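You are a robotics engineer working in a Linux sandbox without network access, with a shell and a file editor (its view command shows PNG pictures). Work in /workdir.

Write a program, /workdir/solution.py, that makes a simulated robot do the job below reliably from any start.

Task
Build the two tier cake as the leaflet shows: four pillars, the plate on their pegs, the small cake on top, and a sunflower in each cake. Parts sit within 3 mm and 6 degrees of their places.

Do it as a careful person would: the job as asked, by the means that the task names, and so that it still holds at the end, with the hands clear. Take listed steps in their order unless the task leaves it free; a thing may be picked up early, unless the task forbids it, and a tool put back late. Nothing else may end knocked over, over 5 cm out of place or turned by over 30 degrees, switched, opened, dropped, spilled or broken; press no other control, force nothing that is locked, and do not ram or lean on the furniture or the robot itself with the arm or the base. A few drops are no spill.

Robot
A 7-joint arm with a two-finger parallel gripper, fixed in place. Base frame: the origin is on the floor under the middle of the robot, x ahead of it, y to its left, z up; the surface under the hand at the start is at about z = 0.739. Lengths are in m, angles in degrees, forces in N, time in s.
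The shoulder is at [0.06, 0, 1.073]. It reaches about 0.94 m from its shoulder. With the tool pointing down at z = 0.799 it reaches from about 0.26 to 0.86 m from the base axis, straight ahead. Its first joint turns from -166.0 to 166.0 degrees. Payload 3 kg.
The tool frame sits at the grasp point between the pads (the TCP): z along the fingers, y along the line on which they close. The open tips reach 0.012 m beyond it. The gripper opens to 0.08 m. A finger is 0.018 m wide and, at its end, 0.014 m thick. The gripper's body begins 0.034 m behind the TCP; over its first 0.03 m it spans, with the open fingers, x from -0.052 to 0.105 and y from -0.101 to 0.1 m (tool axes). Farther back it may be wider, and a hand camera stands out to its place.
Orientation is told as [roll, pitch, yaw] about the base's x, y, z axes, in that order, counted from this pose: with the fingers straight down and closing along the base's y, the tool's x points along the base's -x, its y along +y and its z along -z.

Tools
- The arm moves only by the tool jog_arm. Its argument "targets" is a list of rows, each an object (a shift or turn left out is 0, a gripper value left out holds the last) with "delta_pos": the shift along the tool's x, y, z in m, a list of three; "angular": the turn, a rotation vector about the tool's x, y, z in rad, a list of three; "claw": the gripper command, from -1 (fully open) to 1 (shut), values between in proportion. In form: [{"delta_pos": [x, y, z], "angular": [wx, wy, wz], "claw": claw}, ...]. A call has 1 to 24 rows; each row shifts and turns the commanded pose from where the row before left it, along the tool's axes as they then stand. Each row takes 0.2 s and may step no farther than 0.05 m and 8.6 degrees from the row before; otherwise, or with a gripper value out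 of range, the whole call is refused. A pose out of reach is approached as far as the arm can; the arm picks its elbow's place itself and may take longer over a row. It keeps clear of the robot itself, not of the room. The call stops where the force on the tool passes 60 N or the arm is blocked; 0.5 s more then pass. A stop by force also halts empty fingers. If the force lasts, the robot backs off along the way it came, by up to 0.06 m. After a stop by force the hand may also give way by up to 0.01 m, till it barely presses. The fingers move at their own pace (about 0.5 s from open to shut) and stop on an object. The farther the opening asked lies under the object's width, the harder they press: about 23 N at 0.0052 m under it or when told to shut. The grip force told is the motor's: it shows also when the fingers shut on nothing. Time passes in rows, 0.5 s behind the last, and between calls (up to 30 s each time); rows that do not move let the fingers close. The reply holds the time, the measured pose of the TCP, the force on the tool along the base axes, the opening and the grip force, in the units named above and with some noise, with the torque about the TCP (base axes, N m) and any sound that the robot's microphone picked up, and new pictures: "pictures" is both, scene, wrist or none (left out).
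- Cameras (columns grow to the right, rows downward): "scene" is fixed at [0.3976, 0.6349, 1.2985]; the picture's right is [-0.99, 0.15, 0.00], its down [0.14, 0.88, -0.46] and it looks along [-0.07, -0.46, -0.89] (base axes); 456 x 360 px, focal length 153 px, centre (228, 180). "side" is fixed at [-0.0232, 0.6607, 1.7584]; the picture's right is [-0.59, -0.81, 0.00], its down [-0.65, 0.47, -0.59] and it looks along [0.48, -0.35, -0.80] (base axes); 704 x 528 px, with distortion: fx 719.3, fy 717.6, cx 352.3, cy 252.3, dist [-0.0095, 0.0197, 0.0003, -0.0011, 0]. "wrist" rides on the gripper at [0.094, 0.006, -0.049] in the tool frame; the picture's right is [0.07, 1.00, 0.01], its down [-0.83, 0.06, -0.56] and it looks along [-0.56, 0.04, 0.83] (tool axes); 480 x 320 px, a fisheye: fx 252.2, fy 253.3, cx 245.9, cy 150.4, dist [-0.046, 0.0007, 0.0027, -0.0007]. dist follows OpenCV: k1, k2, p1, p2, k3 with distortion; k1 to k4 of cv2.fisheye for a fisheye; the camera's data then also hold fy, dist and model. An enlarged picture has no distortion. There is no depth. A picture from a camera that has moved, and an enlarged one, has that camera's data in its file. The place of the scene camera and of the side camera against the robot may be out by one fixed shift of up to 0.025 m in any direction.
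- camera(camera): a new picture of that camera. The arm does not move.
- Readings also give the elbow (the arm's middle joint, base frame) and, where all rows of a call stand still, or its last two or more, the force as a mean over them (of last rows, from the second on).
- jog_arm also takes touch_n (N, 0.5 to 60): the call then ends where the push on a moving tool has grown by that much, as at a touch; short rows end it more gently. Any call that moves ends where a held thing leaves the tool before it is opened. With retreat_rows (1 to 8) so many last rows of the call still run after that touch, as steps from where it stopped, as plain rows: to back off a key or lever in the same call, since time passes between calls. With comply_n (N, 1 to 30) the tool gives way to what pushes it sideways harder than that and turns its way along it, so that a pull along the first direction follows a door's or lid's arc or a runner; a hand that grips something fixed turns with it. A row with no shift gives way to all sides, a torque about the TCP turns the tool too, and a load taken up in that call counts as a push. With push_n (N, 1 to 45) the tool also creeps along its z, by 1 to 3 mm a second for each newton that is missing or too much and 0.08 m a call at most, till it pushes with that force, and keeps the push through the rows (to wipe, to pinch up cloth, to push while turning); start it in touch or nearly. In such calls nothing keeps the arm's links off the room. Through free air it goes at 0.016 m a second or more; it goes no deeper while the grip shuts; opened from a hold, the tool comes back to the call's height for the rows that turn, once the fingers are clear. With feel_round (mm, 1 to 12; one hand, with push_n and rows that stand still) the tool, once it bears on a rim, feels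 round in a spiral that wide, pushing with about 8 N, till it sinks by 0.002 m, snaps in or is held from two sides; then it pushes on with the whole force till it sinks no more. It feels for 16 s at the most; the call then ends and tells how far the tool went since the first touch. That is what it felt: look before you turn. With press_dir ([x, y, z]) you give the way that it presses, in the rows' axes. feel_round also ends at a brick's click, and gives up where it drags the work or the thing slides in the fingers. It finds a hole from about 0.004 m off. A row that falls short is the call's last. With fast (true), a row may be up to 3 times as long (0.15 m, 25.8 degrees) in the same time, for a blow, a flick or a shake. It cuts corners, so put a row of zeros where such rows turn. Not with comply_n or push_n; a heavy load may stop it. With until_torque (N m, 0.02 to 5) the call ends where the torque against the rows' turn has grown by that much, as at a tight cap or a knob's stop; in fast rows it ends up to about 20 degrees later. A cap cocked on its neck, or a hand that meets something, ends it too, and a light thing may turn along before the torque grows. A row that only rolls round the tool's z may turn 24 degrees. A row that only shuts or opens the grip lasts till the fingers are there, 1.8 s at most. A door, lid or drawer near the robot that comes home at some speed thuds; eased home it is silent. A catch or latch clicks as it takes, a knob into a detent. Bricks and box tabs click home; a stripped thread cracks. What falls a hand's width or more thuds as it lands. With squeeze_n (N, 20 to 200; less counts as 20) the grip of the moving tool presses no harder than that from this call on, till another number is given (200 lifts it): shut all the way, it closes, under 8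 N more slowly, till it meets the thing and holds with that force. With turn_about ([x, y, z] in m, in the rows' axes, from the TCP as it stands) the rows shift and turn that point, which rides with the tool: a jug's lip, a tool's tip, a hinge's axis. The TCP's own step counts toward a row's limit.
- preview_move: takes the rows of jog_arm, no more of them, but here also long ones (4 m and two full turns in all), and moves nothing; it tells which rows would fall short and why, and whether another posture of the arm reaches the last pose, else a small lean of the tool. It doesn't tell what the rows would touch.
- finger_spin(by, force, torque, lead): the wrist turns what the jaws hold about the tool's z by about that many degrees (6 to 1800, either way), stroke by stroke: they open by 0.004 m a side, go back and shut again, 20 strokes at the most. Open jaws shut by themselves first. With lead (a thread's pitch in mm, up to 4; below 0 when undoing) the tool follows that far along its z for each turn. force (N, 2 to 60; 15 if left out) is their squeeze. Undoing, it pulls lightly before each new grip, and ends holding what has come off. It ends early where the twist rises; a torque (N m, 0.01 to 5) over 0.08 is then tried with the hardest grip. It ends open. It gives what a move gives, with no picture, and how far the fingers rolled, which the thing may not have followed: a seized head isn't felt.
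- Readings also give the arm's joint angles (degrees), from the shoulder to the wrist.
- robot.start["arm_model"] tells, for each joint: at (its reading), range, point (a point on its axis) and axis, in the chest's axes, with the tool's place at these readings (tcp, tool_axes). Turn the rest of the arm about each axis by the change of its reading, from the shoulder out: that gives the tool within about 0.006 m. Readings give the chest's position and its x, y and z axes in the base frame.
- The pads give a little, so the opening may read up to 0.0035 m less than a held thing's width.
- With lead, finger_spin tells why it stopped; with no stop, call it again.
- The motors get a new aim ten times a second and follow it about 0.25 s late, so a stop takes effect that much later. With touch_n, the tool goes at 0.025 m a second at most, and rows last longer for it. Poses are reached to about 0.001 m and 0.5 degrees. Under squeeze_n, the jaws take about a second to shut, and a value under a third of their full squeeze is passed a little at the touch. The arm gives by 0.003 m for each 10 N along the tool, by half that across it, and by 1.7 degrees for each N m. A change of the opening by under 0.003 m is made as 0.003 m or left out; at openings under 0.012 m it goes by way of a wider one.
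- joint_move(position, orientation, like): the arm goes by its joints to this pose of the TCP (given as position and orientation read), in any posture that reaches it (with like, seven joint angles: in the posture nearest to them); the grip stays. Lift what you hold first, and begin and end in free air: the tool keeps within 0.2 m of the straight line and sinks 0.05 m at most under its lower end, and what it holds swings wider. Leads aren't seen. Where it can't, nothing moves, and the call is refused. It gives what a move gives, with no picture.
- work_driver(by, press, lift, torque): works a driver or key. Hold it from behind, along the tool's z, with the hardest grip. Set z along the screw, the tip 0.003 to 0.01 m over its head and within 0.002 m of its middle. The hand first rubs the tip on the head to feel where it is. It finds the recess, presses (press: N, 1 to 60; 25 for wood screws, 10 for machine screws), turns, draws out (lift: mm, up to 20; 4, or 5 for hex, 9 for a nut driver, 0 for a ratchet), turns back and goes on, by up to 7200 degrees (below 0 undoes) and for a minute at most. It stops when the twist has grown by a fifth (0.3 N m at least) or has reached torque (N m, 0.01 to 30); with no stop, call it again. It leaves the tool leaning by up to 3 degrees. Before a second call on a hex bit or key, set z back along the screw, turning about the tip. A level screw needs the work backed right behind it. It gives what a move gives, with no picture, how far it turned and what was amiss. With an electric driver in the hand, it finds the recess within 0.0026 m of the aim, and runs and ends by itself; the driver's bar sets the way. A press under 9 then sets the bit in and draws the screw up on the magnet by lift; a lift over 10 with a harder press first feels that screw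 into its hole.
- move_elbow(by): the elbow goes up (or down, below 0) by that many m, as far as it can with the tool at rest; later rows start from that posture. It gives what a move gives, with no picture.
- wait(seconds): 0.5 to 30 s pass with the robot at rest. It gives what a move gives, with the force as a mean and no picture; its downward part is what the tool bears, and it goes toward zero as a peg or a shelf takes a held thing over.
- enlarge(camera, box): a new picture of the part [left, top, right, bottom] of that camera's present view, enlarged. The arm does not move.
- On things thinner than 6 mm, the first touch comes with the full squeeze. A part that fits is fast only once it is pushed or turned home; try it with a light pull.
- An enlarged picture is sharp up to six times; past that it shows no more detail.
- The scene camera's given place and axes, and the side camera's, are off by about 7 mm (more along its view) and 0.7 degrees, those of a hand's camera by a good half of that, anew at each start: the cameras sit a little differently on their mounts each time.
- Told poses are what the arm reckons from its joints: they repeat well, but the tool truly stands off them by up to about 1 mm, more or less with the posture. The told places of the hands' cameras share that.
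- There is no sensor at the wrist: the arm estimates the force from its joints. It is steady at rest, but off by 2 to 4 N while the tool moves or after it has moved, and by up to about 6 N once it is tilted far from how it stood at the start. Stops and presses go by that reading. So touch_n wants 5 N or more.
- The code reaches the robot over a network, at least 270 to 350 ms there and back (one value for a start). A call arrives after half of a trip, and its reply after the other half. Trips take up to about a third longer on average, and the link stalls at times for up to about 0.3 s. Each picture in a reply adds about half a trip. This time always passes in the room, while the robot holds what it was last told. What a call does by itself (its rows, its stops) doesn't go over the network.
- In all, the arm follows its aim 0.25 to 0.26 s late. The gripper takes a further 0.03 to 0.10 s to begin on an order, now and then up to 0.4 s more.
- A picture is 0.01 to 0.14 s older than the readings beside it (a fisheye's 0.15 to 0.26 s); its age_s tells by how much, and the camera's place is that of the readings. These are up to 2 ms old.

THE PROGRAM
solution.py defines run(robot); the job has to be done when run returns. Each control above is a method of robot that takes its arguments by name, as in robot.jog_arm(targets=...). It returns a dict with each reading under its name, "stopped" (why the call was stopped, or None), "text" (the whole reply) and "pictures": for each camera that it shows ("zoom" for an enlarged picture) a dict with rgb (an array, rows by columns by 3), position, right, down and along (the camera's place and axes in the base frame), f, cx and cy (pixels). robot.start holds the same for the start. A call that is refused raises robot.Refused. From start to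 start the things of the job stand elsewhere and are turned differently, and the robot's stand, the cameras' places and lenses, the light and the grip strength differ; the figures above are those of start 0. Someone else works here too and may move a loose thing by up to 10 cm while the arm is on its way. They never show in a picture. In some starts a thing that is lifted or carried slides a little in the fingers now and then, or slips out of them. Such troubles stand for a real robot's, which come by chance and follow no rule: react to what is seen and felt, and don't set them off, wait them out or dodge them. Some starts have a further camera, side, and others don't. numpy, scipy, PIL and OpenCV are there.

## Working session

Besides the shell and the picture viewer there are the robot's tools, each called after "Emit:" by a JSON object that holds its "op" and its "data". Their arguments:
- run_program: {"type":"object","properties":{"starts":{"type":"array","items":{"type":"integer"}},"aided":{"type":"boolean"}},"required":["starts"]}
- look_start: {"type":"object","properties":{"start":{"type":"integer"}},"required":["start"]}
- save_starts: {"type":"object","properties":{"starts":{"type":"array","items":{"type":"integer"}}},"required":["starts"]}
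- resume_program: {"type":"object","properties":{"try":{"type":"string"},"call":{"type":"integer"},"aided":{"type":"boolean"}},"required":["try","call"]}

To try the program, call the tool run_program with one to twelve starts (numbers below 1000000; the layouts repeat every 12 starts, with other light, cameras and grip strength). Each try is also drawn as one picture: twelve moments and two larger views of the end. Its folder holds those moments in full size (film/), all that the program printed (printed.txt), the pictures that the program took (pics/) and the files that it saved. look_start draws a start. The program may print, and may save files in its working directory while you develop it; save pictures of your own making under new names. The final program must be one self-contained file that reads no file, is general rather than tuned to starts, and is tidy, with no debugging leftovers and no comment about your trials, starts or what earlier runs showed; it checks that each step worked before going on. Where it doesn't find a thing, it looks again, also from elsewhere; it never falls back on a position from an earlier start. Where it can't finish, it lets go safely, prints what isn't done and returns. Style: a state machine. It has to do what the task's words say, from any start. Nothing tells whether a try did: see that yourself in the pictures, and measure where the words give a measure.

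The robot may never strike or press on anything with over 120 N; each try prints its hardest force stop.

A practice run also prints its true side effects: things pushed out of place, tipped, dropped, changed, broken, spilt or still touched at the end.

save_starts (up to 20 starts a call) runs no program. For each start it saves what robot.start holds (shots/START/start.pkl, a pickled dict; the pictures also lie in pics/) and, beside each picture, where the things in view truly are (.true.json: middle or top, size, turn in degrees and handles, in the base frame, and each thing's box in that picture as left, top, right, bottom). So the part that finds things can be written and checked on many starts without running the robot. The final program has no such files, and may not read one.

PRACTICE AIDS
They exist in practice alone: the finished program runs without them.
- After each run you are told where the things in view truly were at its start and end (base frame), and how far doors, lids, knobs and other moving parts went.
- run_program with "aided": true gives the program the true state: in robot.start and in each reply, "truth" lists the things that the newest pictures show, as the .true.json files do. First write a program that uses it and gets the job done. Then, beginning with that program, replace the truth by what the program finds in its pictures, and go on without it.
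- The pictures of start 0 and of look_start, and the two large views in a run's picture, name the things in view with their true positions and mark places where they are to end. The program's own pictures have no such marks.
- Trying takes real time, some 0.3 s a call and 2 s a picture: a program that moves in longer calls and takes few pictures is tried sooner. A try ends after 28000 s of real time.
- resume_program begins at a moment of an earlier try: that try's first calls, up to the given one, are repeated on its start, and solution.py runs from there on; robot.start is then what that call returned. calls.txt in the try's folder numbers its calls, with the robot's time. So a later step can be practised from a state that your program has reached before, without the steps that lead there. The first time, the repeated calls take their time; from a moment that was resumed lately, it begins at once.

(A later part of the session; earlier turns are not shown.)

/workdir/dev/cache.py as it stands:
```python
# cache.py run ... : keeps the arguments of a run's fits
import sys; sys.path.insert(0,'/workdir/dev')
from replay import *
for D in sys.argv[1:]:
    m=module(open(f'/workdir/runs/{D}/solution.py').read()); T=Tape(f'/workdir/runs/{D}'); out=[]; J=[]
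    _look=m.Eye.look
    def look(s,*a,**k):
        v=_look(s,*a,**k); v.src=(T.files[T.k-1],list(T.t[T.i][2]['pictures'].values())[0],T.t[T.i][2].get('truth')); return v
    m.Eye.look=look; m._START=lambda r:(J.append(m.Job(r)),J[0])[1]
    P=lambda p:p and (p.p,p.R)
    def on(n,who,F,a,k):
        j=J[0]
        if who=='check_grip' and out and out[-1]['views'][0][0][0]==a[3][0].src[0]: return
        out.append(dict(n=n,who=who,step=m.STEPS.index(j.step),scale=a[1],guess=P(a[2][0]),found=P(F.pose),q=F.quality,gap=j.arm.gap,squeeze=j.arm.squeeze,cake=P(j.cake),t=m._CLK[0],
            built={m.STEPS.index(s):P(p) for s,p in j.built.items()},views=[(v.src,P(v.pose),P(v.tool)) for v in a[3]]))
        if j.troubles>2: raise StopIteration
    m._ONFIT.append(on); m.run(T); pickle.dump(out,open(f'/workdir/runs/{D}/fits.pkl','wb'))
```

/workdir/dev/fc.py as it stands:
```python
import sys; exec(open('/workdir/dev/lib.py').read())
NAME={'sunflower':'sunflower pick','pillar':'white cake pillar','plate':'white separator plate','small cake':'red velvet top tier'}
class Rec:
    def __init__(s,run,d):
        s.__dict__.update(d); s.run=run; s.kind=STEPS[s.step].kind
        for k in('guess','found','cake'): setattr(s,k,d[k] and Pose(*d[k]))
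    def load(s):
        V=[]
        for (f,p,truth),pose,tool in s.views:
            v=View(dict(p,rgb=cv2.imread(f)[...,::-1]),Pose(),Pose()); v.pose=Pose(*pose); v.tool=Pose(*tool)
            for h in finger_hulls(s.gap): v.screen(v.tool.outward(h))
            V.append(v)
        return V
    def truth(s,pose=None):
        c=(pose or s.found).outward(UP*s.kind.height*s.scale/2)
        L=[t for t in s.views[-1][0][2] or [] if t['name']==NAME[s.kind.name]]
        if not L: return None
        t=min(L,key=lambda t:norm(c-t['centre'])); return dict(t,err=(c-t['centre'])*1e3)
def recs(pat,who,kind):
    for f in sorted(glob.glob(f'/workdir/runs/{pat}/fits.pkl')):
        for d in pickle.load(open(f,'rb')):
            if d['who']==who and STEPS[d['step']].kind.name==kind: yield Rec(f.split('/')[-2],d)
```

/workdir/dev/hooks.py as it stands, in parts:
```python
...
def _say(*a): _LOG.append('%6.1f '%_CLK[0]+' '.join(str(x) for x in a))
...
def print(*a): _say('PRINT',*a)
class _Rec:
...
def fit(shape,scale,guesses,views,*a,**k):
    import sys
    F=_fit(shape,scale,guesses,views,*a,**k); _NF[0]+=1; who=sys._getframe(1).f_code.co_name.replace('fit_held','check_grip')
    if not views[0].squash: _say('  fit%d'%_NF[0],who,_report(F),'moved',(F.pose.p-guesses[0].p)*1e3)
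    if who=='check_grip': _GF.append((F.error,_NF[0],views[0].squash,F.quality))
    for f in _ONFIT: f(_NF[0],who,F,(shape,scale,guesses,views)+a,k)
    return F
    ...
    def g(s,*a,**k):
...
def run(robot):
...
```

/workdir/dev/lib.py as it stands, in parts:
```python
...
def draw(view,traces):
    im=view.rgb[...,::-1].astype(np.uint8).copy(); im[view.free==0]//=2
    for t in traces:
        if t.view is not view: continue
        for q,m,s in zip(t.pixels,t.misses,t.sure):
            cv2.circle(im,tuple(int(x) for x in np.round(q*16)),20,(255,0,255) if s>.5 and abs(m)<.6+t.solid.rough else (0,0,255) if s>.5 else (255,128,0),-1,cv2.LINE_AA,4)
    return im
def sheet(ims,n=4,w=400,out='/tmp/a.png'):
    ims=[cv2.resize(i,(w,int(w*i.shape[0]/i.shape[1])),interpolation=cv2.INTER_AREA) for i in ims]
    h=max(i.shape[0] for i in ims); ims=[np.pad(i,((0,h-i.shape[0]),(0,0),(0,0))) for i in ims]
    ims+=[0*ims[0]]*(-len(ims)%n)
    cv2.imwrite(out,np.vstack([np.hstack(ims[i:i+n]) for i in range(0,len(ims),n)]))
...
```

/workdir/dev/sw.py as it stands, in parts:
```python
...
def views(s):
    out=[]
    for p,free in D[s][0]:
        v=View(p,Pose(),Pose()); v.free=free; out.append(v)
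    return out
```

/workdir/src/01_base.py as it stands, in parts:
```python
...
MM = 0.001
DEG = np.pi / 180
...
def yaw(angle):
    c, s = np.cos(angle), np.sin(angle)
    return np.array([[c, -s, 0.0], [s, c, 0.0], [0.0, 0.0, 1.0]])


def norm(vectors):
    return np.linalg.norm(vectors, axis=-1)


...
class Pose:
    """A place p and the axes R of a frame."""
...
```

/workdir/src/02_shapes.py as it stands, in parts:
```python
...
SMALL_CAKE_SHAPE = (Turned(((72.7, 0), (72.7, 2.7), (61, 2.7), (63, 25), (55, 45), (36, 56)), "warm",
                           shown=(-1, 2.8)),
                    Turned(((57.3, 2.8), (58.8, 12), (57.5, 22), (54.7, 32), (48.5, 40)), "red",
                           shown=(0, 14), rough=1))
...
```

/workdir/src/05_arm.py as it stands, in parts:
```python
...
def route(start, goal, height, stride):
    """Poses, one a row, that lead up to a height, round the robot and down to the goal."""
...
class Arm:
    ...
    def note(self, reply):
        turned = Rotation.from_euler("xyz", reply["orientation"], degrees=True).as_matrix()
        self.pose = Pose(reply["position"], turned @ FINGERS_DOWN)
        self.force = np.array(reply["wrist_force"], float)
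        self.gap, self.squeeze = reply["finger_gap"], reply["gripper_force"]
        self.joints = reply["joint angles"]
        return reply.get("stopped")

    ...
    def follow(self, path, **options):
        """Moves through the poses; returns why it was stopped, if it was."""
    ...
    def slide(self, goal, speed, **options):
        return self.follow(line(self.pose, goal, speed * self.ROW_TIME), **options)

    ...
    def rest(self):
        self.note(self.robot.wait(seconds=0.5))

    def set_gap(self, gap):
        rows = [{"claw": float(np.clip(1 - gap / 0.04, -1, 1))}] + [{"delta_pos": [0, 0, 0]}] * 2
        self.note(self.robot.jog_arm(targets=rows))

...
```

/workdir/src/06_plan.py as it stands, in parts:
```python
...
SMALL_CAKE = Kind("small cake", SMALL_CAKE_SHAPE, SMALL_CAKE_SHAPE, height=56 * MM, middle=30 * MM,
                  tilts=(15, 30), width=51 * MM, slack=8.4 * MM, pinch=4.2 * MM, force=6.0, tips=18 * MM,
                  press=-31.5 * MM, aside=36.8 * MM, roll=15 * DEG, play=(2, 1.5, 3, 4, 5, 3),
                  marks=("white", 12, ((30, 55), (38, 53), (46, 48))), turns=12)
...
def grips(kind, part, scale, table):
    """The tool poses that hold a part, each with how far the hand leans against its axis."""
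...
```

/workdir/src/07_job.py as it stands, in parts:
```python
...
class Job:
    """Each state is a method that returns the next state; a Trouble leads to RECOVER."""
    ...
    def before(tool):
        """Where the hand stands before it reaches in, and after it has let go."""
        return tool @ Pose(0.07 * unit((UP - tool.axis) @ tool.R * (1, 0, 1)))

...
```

View /tmp/a.png

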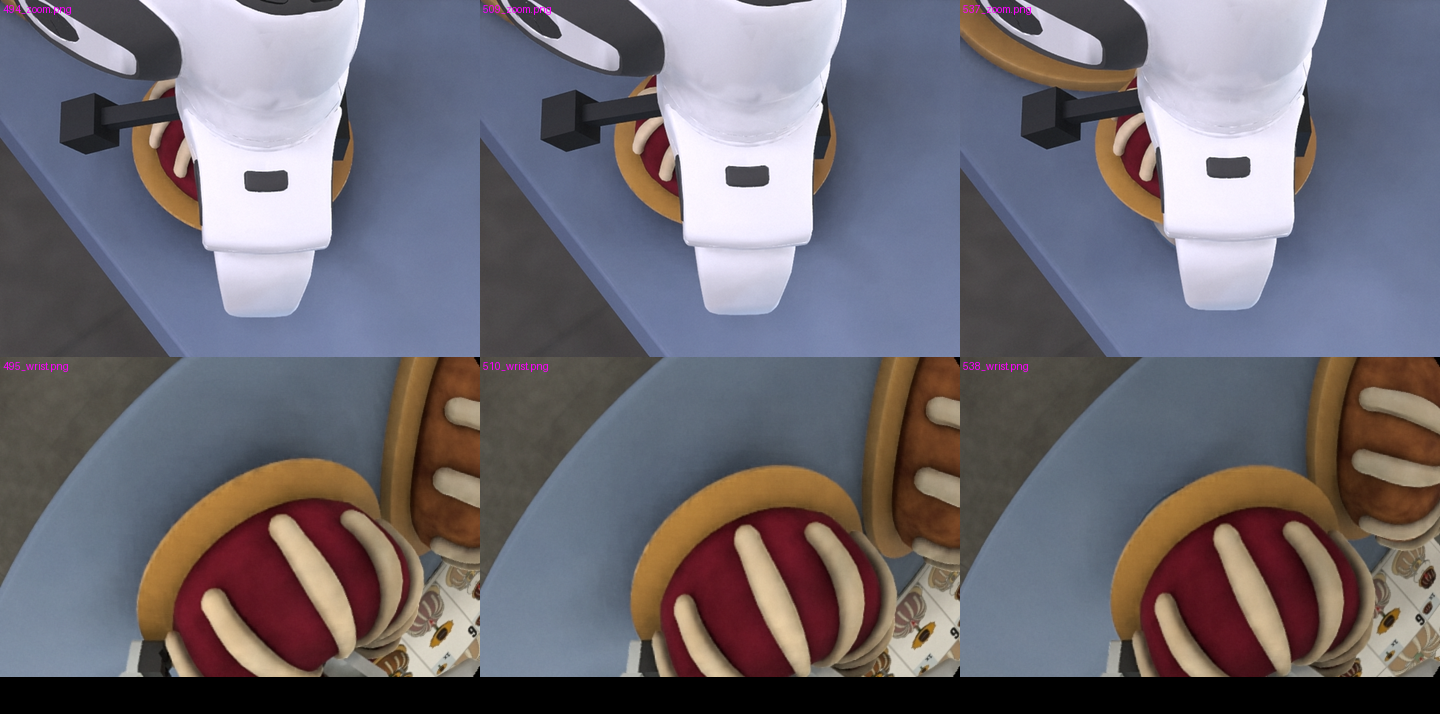

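```bash
cd /workdir && cat > tools/slides.py <<'E'
import pickle,glob,sys,re,numpy as np
from scipy.spatial.transform import Rotation as Ro
NAME={'sunfl':'sunflower pick','plate':'white separator plate','small':'red velvet top tier'}
tot={}
for pat in sys.argv[1:]:
  for D in sorted(glob.glob('/workdir/runs/'+pat+'*')):
    T=pickle.load(open(D+'/tape.pkl','rb'))
    L=[(m.group(1),m.group(2),int(m.group(3))) for m in re.finditer(r'STATE (\w+) (.*) call (\d+)',open(D+'/log.txt').read())]
    o=''
    for i,(s,n,a) in enumerate(L):
        if s!='pick': continue
        b=next(x[2] for x in L[i+1:] if x[0] in('release','sweep','finish')); nm=NAME.get(n[:5],'white cake pillar')
        cl=[k for k in range(a+1,L[i+1][2]+1) if T[k][0]=='jog_arm' and 'claw' in T[k][1]['targets'][0]]
        if len(cl)<2: continue
        tot[nm]=tot.get(nm,0)+1; last=None; t0=T[cl[-1]][2]['clock']; mv=0
        for k in range(cl[-1]+1,b+1):
            r=T[k][2]
            if 'position' not in r: continue
            p=np.array(r['position']); R=Ro.from_euler('xyz',r['orientation'],degrees=True).as_matrix()
            C=[t for t in r.get('truth') or [] if t['name']==nm]
            if not C: continue
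            t=min(C,key=lambda t:np.linalg.norm(p-t['centre'])); rel=(t['centre']-p)@R; mv+=T[k][0]=='jog_arm'
            if last is not None and mv:
                d=R@(rel-last[0])*1e3
                if np.linalg.norm(d)>2.6:
                    big=np.linalg.norm(d)>25
                    o+='\n   %s %s#%d +%ds d%s F%.0f>%.0f tilt%d>%d'%(nm.split()[-1],T[k][0][:4],mv,r['clock']-t0,'OUT' if big else d.round().astype(int),last[1],r['gripper_force'],last[2],t['tilt'])
                    if big: break
            last=(rel,r['gripper_force'],t['tilt'])
    if o: print(D[-11:],o.replace('\n  ',';'))
print(tot)
E
python tools/slides.py 032 037
```

```text
032_start60 ; tier jog_#1 +5s d[ 3 -1 -2] F5>5 tilt2>6; tier jog_#2 +13s d[ 0  1 -8] F5>5 tilt6>2
032_start62 ; tier jog_#2 +13s d[ 0 -1 -9] F5>5 tilt2>4
032_start63 ; tier jog_#1 +5s d[ 3 -1 -1] F8>8 tilt1>5
032_start64 ; pick wait#2 +11s dOUT F7>0 tilt19>47
032_start65 ; pick jog_#3 +15s dOUT F4>0 tilt0>52; pick jog_#5 +22s dOUT F22>0 tilt2>0; pillar jog_#2 +12s d[ 0  0 -3] F19>18 tilt1>1; tier jog_#1 +5s d[  1  -2 -12] F19>7 tilt1>13
032_start67 ; pick jog_#2 +10s dOUT F0>0 tilt47>47
032_start69 ; plate jog_#1 +4s dOUT F27>0 tilt0>0; tier jog_#3 +15s d[ 0  1 -9] F6>6 tilt1>4; tier wait#3 +17s d[-1  0 -5] F6>7 tilt4>9; tier jog_#7 +29s d[ 0  0 -6] F7>5 tilt8>7; tier jog_#8 +29s d[ -3  -1 -16] F5>0 tilt7>0; tier jog_#14 +51s dOUT F0>0 tilt0>0
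037_start61 ; pick jog_#28 +98s dOUT F0>0 tilt1>1
037_start69 ; tier jog_#1 +5s d[ 1  0 -4] F5>6 tilt2>2; tier jog_#2 +13s d[  0   1 -22] F6>5 tilt2>12; tier jog_#3 +14s dOUT F5>0 tilt12>151
037_start72 ; tier jog_#1 +5s d[ 4 -1 -1] F7>6 tilt1>8
037_start73 ; tier jog_#2 +11s dOUT F4>0 tilt3>58
037_start74 ; tier jog_#1 +5s d[ -3  -3 -18] F6>6 tilt3>9
037_start75 ; plate jog_#1 +5s dOUT F58>0 tilt0>0; plate jog_#1 +5s d[ 1  0 -5] F58>58 tilt0>0
037_start77 ; pick jog_#1 +5s d[ 0 -2 -3] F5>5 tilt0>4
037_start80 ; plate jog_#1 +4s dOUT F38>0 tilt0>0; plate jog_#2 +13s d[ 0  0 -3] F37>37 tilt0>0; tier jog_#1 +4s dOUT F5>0 tilt2>0; tier jog_#1 +5s dOUT F4>1 tilt4>13; tier jog_#1 +4s dOUT F7>0 tilt3>0
037_start82 ; tier wait#1 +6s dOUT F4>0 tilt1>1; pick jog_#2 +11s dOUT F3>0 tilt0>1
{'sunflower pick': 45, 'white cake pillar': 96, 'white separator plate': 27, 'red velvet top tier': 27}
```

```bash
cd /workdir && cat > /tmp/q.py <<'E'
import pickle,re,sys,numpy as np
for D in sys.argv[1:]:
    T=pickle.load(open('runs/'+D+'/tape.pkl','rb')); s=open('runs/'+D+'/log.txt').read()
    a=int(re.search(r'STATE carry small.* call (\d+)',s).group(1)); o=D
    for k in range(a-1,min(a+19,len(T))):
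        r=T[k][2]
        if 'position' not in r or (T[k][0]=='wait' and k>a+6): continue
        C=[t for t in r.get('truth') or [] if t['name'].startswith('red')]
        o+=' |%s %s F%.1f g%.1f'%(T[k][0][0],'%d t%d'%((r['position'][2]-C[0]['centre'][2])*1e3,C[0]['tilt']) if C else '-',r['gripper_force'],r['finger_gap']*1e3)
    print(o)
E
python /tmp/q.py 032_start60 032_start62 037_start74 037_start69 037_start72 037_start79 037_start76
```

```text
032_start60 |w 0 t2 F5.1 g47.7 |j 2 t6 F5.2 g48.0 |w 2 t6 F5.3 g48.0 |j 10 t2 F4.6 g47.7 |j 9 t3 F4.1 g47.4 |j 9 t3 F4.1 g47.4 |j 10 t3 F4.2 g47.4 |j 9 t6 F3.9 g47.4 |j 8 t4 F4.7 g47.7 |j 9 t4 F4.3 g47.4 |j 9 t4 F4.8 g47.4 |j 9 t4 F4.2 g47.4
032_start62 |w -1 t1 F7.0 g47.0 |j -1 t2 F4.8 g47.3 |w -1 t2 F4.8 g47.3 |j 8 t4 F4.6 g47.3 |j 9 t4 F5.0 g47.3 |w 8 t4 F4.3 g47.3 |j 9 t4 F4.8 g47.3 |j 7 t3 F4.1 g47.3 |j 7 t1 F4.6 g47.3 |j 7 t1 F4.5 g47.3 |j 7 t1 F4.3 g47.3 |j 7 t1 F4.3 g47.3
037_start74 |w -2 t3 F6.3 g45.0 |j 16 t9 F6.1 g44.7 |w 16 t9 F5.0 g44.5 |j 16 t1 F4.1 g44.5 |j 16 t1 F4.7 g44.5 |w 16 t1 F4.3 g44.5 |j 16 t1 F3.6 g44.5 |j 16 t1 F4.6 g44.5 |j 16 t2 F4.4 g44.5 |j 16 t2 F4.0 g44.5 |j 17 t2 F4.5 g44.5 |j 16 t0 F4.0 g44.5
037_start69 |w 0 t2 F5.0 g45.4 |j 3 t2 F5.7 g45.7 |w 3 t2 F6.0 g45.7 |j 24 t12 F5.1 g45.4 |j 242 t151 F0.0 g43.9 |w - F0.1 g43.9 |j - F0.1 g58.0 |j - F0.1 g58.0 |j - F0.0 g58.0 |j - F0.0 g58.0
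037_start72 |w 0 t1 F7.4 g48.3 |j 2 t8 F5.9 g48.1 |w 1 t8 F6.4 g47.8 |j 3 t2 F5.7 g47.8 |j 3 t3 F5.7 g47.8 |w 3 t3 F5.6 g47.8 |j 3 t2 F5.8 g47.8 |j 2 t2 F5.6 g47.8 |j 2 t3 F6.0 g47.8 |j 2 t3 F5.7 g47.8 |j 1 t3 F5.8 g47.8 |j 1 t2 F5.7 g47.8 |j 1 t2 F6.2 g48.1
037_start79 |w 0 t1 F6.1 g45.2 |j 0 t2 F5.8 g45.1 |w 0 t2 F5.9 g45.1 |j 0 t3 F5.5 g45.0 |j 0 t6 F5.5 g45.0 |w 0 t6 F5.6 g45.0 |j 0 t6 F5.6 g45.0 |j 0 t7 F5.4 g45.0 |j 0 t7 F3.4 g45.1 |j -1 t8 F5.2 g45.8 |j 25 t0 F0.1 g61.8
037_start76 |w 0 t0 F9.0 g43.5 |j 0 t0 F9.4 g43.5 |w 0 t0 F8.7 g43.5 |j -1 t3 F6.6 g42.9 |j -1 t4 F6.4 g42.9 |j -1 t4 F6.1 g42.9 |j -1 t5 F6.7 g42.9 |j -1 t5 F6.9 g42.9 |j 0 t2 F6.2 g42.9 |j 0 t2 F6.6 g42.9 |j 0 t2 F6.3 g42.9 |j 0 t2 F7.0 g42.9
```

```bash
cd /workdir && (python dev/cache.py 037_start{61,69,72,73,74,75} & python dev/cache.py 037_start{76,77,78,79,80,82}; wait) ; cat > dev/e20.py <<'E'
exec(open('dev/fc.py').read()); import re
ims=[]
for pat in sys.argv[1:]:
  seen=set()
  for r in recs(pat,'verify','small cake'):
    if r.run in seen: continue
    seen.add(r.run); g=[x for x in recs(r.run,'check_grip','small cake') if x.n<r.n][-1]; y=g.views[0][2][1][:,1]
    V=r.load(); out=[]
    for a in (-30,-15,0,15,30):
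      for sq in np.arange(0,.13,.015):
        for v in V: v.squash=sq; v.tool=Pose(r.guess.p,yaw(np.arctan2(y[1],y[0])-np.pi/2+a*DEG))
        F=fit(SMALL_CAKE_SHAPE,r.scale,[r.guess],V,[3,3,.3,.3,.3,3],8); out.append((round(float(F.error),2),round(float(sq),3),a,round(float(F.quality),2),F))
    b=min(out,key=lambda o:o[0]); t=r.truth(b[-1].pose)
    T=pickle.load(open(f'runs/{r.run}/tape.pkl','rb')); s=open(f'runs/{r.run}/log.txt').read()
    i,j=[int(re.search(r'STATE %s small.* call (\d+)'%w,s).group(1)) for w in('pick','release')]
    f=[x[2]['gripper_force'] for x in T[i:j] if 'gripper_force' in x[2]]
    print(r.run[::2],r.run[-2:],b[:4],'plain q %.2f'%r.q,'err',t['err'][:2].round(1),'peaks',sorted(f)[::-1][:4],'end',g.squeeze,'pinch %.1f'%(51*r.scale-g.gap*1e3))
    if r.run[-2:] in('76','78','79'): ims.append(draw(V[0],b[-1].traces))
if ims: sheet(ims,3,450)
E
python dev/e20.py '032_*' & python dev/e20.py '037_*'; wait
```

```text
07sat1 61 (0.28, 0.03, -15, 0.87) plain q 0.71 err [0.  0.5] peaks [34.7, 5.5, 5.0, 5.0] end 3.6 pinch 6.9
07sat2 72 (0.31, 0.0, -30, 0.86) plain q 0.86 err [ 0.9 -0. ] peaks [31.8, 9.6, 7.4, 7.3] end 5.4 pinch 5.0
07sat4 74 (0.31, 0.015, -30, 0.82) plain q 0.82 err [0.7 0.7] peaks [7.6, 6.7, 6.5, 6.3] end 4.5 pinch 7.7
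07sat5 75 (0.26, 0.015, 15, 0.82) plain q 0.83 err [-0.3 -0.4] peaks [7.8, 6.7, 6.5, 6.5] end 6.5 pinch 7.1
07sat6 76 (0.33, 0.045, 0, 0.79) plain q 0.42 err [-0.9  2. ] peaks [9.6, 9.4, 9.0, 8.8] end 6.3 pinch 7.0
07sat7 77 (0.3, 0.0, -30, 0.79) plain q 0.79 err [0.6 0.1] peaks [8.1, 7.9, 7.9, 7.8] end 7.2 pinch 5.0
07sat8 78 (0.31, 0.06, 0, 0.85) plain q 0.41 err [-0.7  1.2] peaks [44.9, 25.3, 16.6, 5.4] end 4.1 pinch 7.1
07sat9 79 (0.3, 0.0, -30, 0.85) plain q 0.85 err [0.8 0.7] peaks [10.3, 6.4, 6.2, 6.1] end 5.8 pinch 7.5
07sat2 82 (0.31, 0.015, 30, 0.79) plain q 0.81 err [-0.6 -0.4] peaks [7.8, 7.8, 6.4, 6.3] end 6.3 pinch 7.3
02sat0 60 (0.3, 0.015, 30, 0.84) plain q 0.87 err [-0.4 -0.2] peaks [5.3, 5.2, 5.1, 5.0] end 4.4 pinch 5.4
02sat1 61 (0.28, 0.045, 0, 0.88) plain q 0.67 err [-1.  1.] peaks [23.5, 4.7, 4.2, 3.4] end 1.5 pinch 7.7
02sat2 62 (0.31, 0.0, -30, 0.87) plain q 0.87 err [-0.6  0.3] peaks [9.3, 7.0, 7.0, 6.5] end 4.1 pinch 4.8
02sat3 63 (0.29, 0.015, 30, 0.87) plain q 0.87 err [-0.1 -0.1] peaks [28.9, 7.9, 7.7, 7.7] end 5.9 pinch 5.8
02sat4 64 (0.3, 0.0, -30, 0.8) plain q 0.80 err [-0.2 -0.3] peaks [9.7, 7.5, 7.2, 7.1] end 5.1 pinch 8.3
02sat5 65 (0.32, 0.0, -30, 0.88) plain q 0.87 err [0.6 0.3] peaks [18.9, 18.6, 6.9, 5.7] end 1.9 pinch 3.1
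02sat6 66 (0.3, 0.015, -30, 0.85) plain q 0.85 err [0.7 0.9] peaks [8.1, 6.0, 5.8, 5.8] end 5.4 pinch 4.8
02sat7 67 (0.32, 0.0, -30, 0.82) plain q 0.83 err [ 0.2 -0.2] peaks [15.3, 7.5, 6.5, 6.4] end 5.6 pinch 6.9
02sat8 68 (0.27, 0.015, -30, 0.83) plain q 0.83 err [-0.2  0. ] peaks [6.2, 5.5, 5.5, 5.5] end 5.5 pinch 3.2
02sat0 70 (0.29, 0.015, 15, 0.82) plain q 0.84 err [ 0.7 -0.2] peaks [5.2, 5.1, 5.0, 4.9] end 5.1 pinch 7.3
02sat1 71 (0.32, 0.0, -30, 0.82) plain q 0.81 err [1.  0.2] peaks [8.6, 7.1, 6.6, 6.6] end 3.5 pinch 3.8
```

View /tmp/a.png

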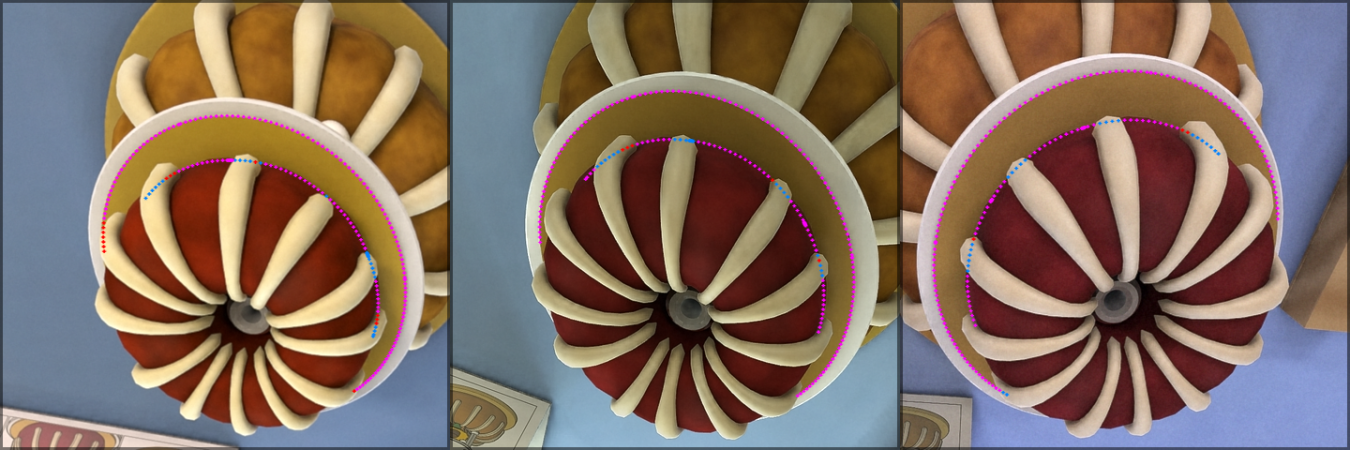

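```bash
cd /workdir && cat > dev/d12.py <<'E'

def _cake(rec):
    for e in rec.tape[::-1]:
        for t in e[2].get('truth') or []:
            if t['name'].startswith('red'): return t
def _grip(t,roll=15,tips=18,off=0,aside=36.8):
    S=t['size'][0]/.1455; part=Pose((*t['centre'][:2],t['foot_top_z'][0]),yaw((t['yaw']+19+off)*DEG))
    K=replace(SMALL_CAKE,roll=roll*DEG,tips=tips*MM,aside=aside*MM)
    return min([g for g,_ in grips(K,part,S,0)][::2],key=strain),S
class _Exp:
    def __init__(s,rec): s.rec=rec; s.arm=Arm(rec)
    def claw(s,g,**k):
        return s.arm.note(s.rec.jog_arm(targets=[{"claw":float(1-g/.04)}]+[{"delta_pos":[0,0,0]}]*2,**k))
    def run(s):
        a=s.arm; g,S=_grip(_cake(s.rec)); w=51*MM*S
        a.set_gap(w+8.4*MM); a.follow(route(a.pose,Job.before(g),1.02,.045)); a.slide(g,.02,touch_n=9); s.rec.camera(camera='wrist')
        for rep in range(9):
            for name,k in (('sq20',dict(squeeze_n=20)),('free',dict(squeeze_n=200))):
                s.claw(w+8.4*MM,**k); a.rest(); a.rest(); s.claw(w-6*MM,**k); o=[]
                for i in range(8): o.append('%.1f/%.0f'%((a.gap-w)/MM+6,a.squeeze)); a.rest()
                _say('EXP',name,*o)
        a.set_gap(w+8.4*MM); a.slide(Job.before(g),.04); s.rec.camera(camera='wrist')
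_START=_Exp
E
./mk dev/d12.py
```

```text
(no output)
```

Emit:
{"op": "run_program", "data": {"starts": [61,78], "aided": true}}

```text
start 61: the program ran to its end; ended at 320 s after 223 calls; force stops 0; side effects: none; picture: runs/039_start61/film.png
truly, at the start (base frame, m): large lemon ring cake middle [0.258, 0.486, 0.792], turned -120.0 degrees; white cake pillar middle [0.016, 0.559, 0.799], turned 161.0 degrees; white cake pillar middle [0.043, 0.603, 0.799], turned -120.0 degrees; white cake pillar middle [0.071, 0.647, 0.799], turned 130.0 degrees; white cake pillar middle [0.098, 0.691, 0.799], turned 61.0 degrees; sunflower pick middle [-0.081, 0.785, 0.771], turned 35.0 degrees; white separator plate middle [0.593, 0.377, 0.764], turned -36.0 degrees; red velvet top tier middle [0.416, 0.163, 0.801], turned 147.0 degrees; sunflower pick middle [0.218, 0.854, 0.771], turned 47.0 degrees; pillar block middle [0.057, 0.625, 0.764], turned -32.0 degrees
truly, at the end (base frame, m): large lemon ring cake middle [0.258, 0.486, 0.792], turned -120.0 degrees; white cake pillar middle [0.016, 0.559, 0.799], turned 161.0 degrees; white cake pillar middle [0.043, 0.603, 0.799], turned -120.0 degrees; white cake pillar middle [0.071, 0.647, 0.799], turned 130.0 degrees; white cake pillar middle [0.098, 0.691, 0.799], turned 61.0 degrees; sunflower pick middle [-0.081, 0.785, 0.771], turned 35.0 degrees; white separator plate middle [0.593, 0.377, 0.764], turned -36.0 degrees; red velvet top tier middle [0.414, 0.168, 0.773], turned 137.0 degrees; sunflower pick middle [0.218, 0.854, 0.771], turned 47.0 degrees; round riser middle [0.586, 0.039, 0.76], turned -30.0 degrees

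start 78: the program ran to its end; ended at 313 s after 223 calls; force stops 0; side effects: none; picture: runs/039_start78/film.png
truly, at the start (base frame, m): large lemon ring cake middle [0.436, 0.236, 0.782], turned -172.0 degrees; white cake pillar middle [0.415, 0.485, 0.789], turned -175.0 degrees; white cake pillar middle [0.467, 0.491, 0.789], turned 3.0 degrees; white cake pillar middle [0.519, 0.497, 0.789], turned 46.0 degrees; white cake pillar middle [0.571, 0.502, 0.789], turned 15.0 degrees; sunflower pick middle [0.4, 0.672, 0.76], turned 160.0 degrees; white separator plate middle [0.549, -0.029, 0.753], turned 33.0 degrees; red velvet top tier middle [0.396, -0.114, 0.792], turned 161.0 degrees; sunflower pick middle [0.595, 0.67, 0.754], turned -124.0 degrees; round riser middle [0.382, -0.126, 0.749], turned -103.0 degrees
truly, at the end (base frame, m): large lemon ring cake middle [0.436, 0.236, 0.782], turned -172.0 degrees; white cake pillar middle [0.415, 0.485, 0.789], turned -175.0 degrees; white cake pillar middle [0.467, 0.491, 0.789], turned 3.0 degrees; white cake pillar middle [0.519, 0.497, 0.789], turned 46.0 degrees; white cake pillar middle [0.571, 0.502, 0.789], turned 15.0 degrees; sunflower pick middle [0.4, 0.672, 0.76], turned 160.0 degrees; white separator plate middle [0.549, -0.029, 0.753], turned 33.0 degrees; red velvet top tier middle [0.398, -0.109, 0.792], turned 168.0 degrees; sunflower pick middle [0.595, 0.67, 0.754], turned -124.0 degrees; round riser middle [0.377, -0.134, 0.749], turned -103.0 degrees
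```

```bash
cd /workdir && for d in runs/039*; do grep -h -A9 "CRASH" $d/log.txt; grep -h "EXP" $d/log.txt | cut -c12- | sort -s -k1,1; done
```

```text
free 0.5/5 0.5/5 0.5/4 0.5/5 0.3/4 0.3/4 0.3/4 0.3/4
free 0.1/1 1.0/6 0.8/5 0.7/4 0.7/4 0.7/4 0.7/4 0.7/4
free 0.1/6 -0.1/4 -0.1/4 -0.1/4 -0.1/4 0.1/6 0.3/6 -0.1/4
free -0.1/6 -0.1/6 -0.1/5 0.1/6 -0.1/5 -0.1/5 -0.1/5 -0.1/6
free 0.1/7 -0.2/5 -0.2/5 -0.2/5 -0.1/6 -0.2/4 -0.2/4 -0.2/4
free -0.2/5 -0.2/4 -0.2/4 -0.2/4 -0.2/4 -0.2/4 -0.2/5 -0.2/4
free 0.3/20 0.8/8 0.8/6 0.8/6 0.7/7 0.7/6 0.7/7 0.7/6
free -0.1/0 -0.1/0 -0.1/0 -0.1/0 -0.1/0 -0.1/0 -0.1/0 -0.1/0
free -0.1/0 -0.1/0 -0.1/0 -0.1/0 -0.1/0 -0.1/0 -0.1/0 -0.1/0
sq20 1.4/12 0.1/4 0.1/4 0.1/4 0.1/4 0.1/4 0.1/4 0.1/4
sq20 3.2/14 0.3/7 0.1/5 0.1/6 -0.1/5 -0.1/5 0.1/5 -0.1/4
sq20 3.4/12 0.5/6 0.5/7 0.1/5 0.1/5 0.1/4 0.1/4 0.1/5
sq20 2.6/14 0.1/5 0.3/5 0.1/5 0.1/5 0.1/4 0.1/4 -0.1/5
sq20 0.8/7 0.3/4 0.1/4 0.3/4 0.3/4 0.3/4 0.1/4 0.3/3
sq20 2.5/14 0.1/4 0.3/4 0.5/6 0.3/4 0.1/4 0.1/4 0.3/5
sq20 4.1/13 0.3/6 0.1/5 -0.1/4 -0.1/4 -0.1/5 -0.1/4 -0.1/5
sq20 -0.1/0 -0.1/0 -0.1/0 -0.1/0 -0.1/0 -0.1/0 -0.1/0 -0.1/0
sq20 -1.1/1 -1.1/0 -1.1/0 -1.1/0 -1.1/0 -1.1/0 -1.1/0 -1.1/0
free 0.6/6 0.8/7 0.8/7 0.8/7 0.8/7 0.8/7 0.8/7 0.8/7
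free 0.3/8 0.3/8 0.3/8 0.3/8 0.3/8 0.3/7 0.3/7 0.3/8
free 0.3/5 0.6/7 0.6/8 0.6/7 0.6/8 0.6/7 0.6/7 0.6/7
free -0.3/1 0.6/4 0.6/3 0.6/4 0.6/4 0.6/4 0.6/4 0.6/4
free -1.7/11 -0.6/1 0.3/3 0.3/4 0.3/4 0.3/4 0.3/4 0.3/4
free -4.5/30 0.3/2 0.3/3 0.3/3 0.3/3 0.3/3 0.3/3 0.3/3
free -0.3/0 0.3/3 0.3/3 0.3/4 0.3/4 0.3/4 0.3/3 0.3/4
free -0.6/0 0.3/4 0.3/4 0.3/4 0.3/4 0.3/4 0.3/4 0.3/4
free -1.4/7 -1.7/6 -1.7/6 -1.7/6 -1.7/6 -1.7/6 -1.7/6 -1.7/6
sq20 1.4/13 0.6/9 0.6/8 0.6/8 0.6/8 0.6/8 0.6/8 0.6/8
sq20 2.0/15 0.3/8 0.3/8 0.3/8 0.3/8 0.3/8 0.3/8 0.3/8
sq20 1.1/13 0.6/10 0.6/10 0.6/9 0.6/10 0.6/9 0.6/9 0.6/9
sq20 2.5/15 0.6/8 0.6/8 0.6/9 0.6/9 0.6/9 0.6/9 0.6/9
sq20 1.1/11 -0.0/6 -0.0/5 -0.0/5 -0.0/6 -0.0/6 -0.0/5 -0.0/5
sq20 0.3/6 -0.0/5 -0.0/5 -0.0/5 -0.0/5 -0.0/4 -0.0/5 -0.0/5
sq20 0.3/6 -0.0/4 -0.0/4 -0.0/4 -0.0/4 -0.0/4 -0.0/4 -0.0/4
sq20 0.3/6 -0.0/4 -0.0/4 -0.0/4 -0.0/4 -0.0/4 -0.0/4 -0.0/4
sq20 -0.0/5 -0.0/4 -0.0/4 -0.0/4 -0.0/4 -0.0/4 -0.0/4 -0.0/4
```

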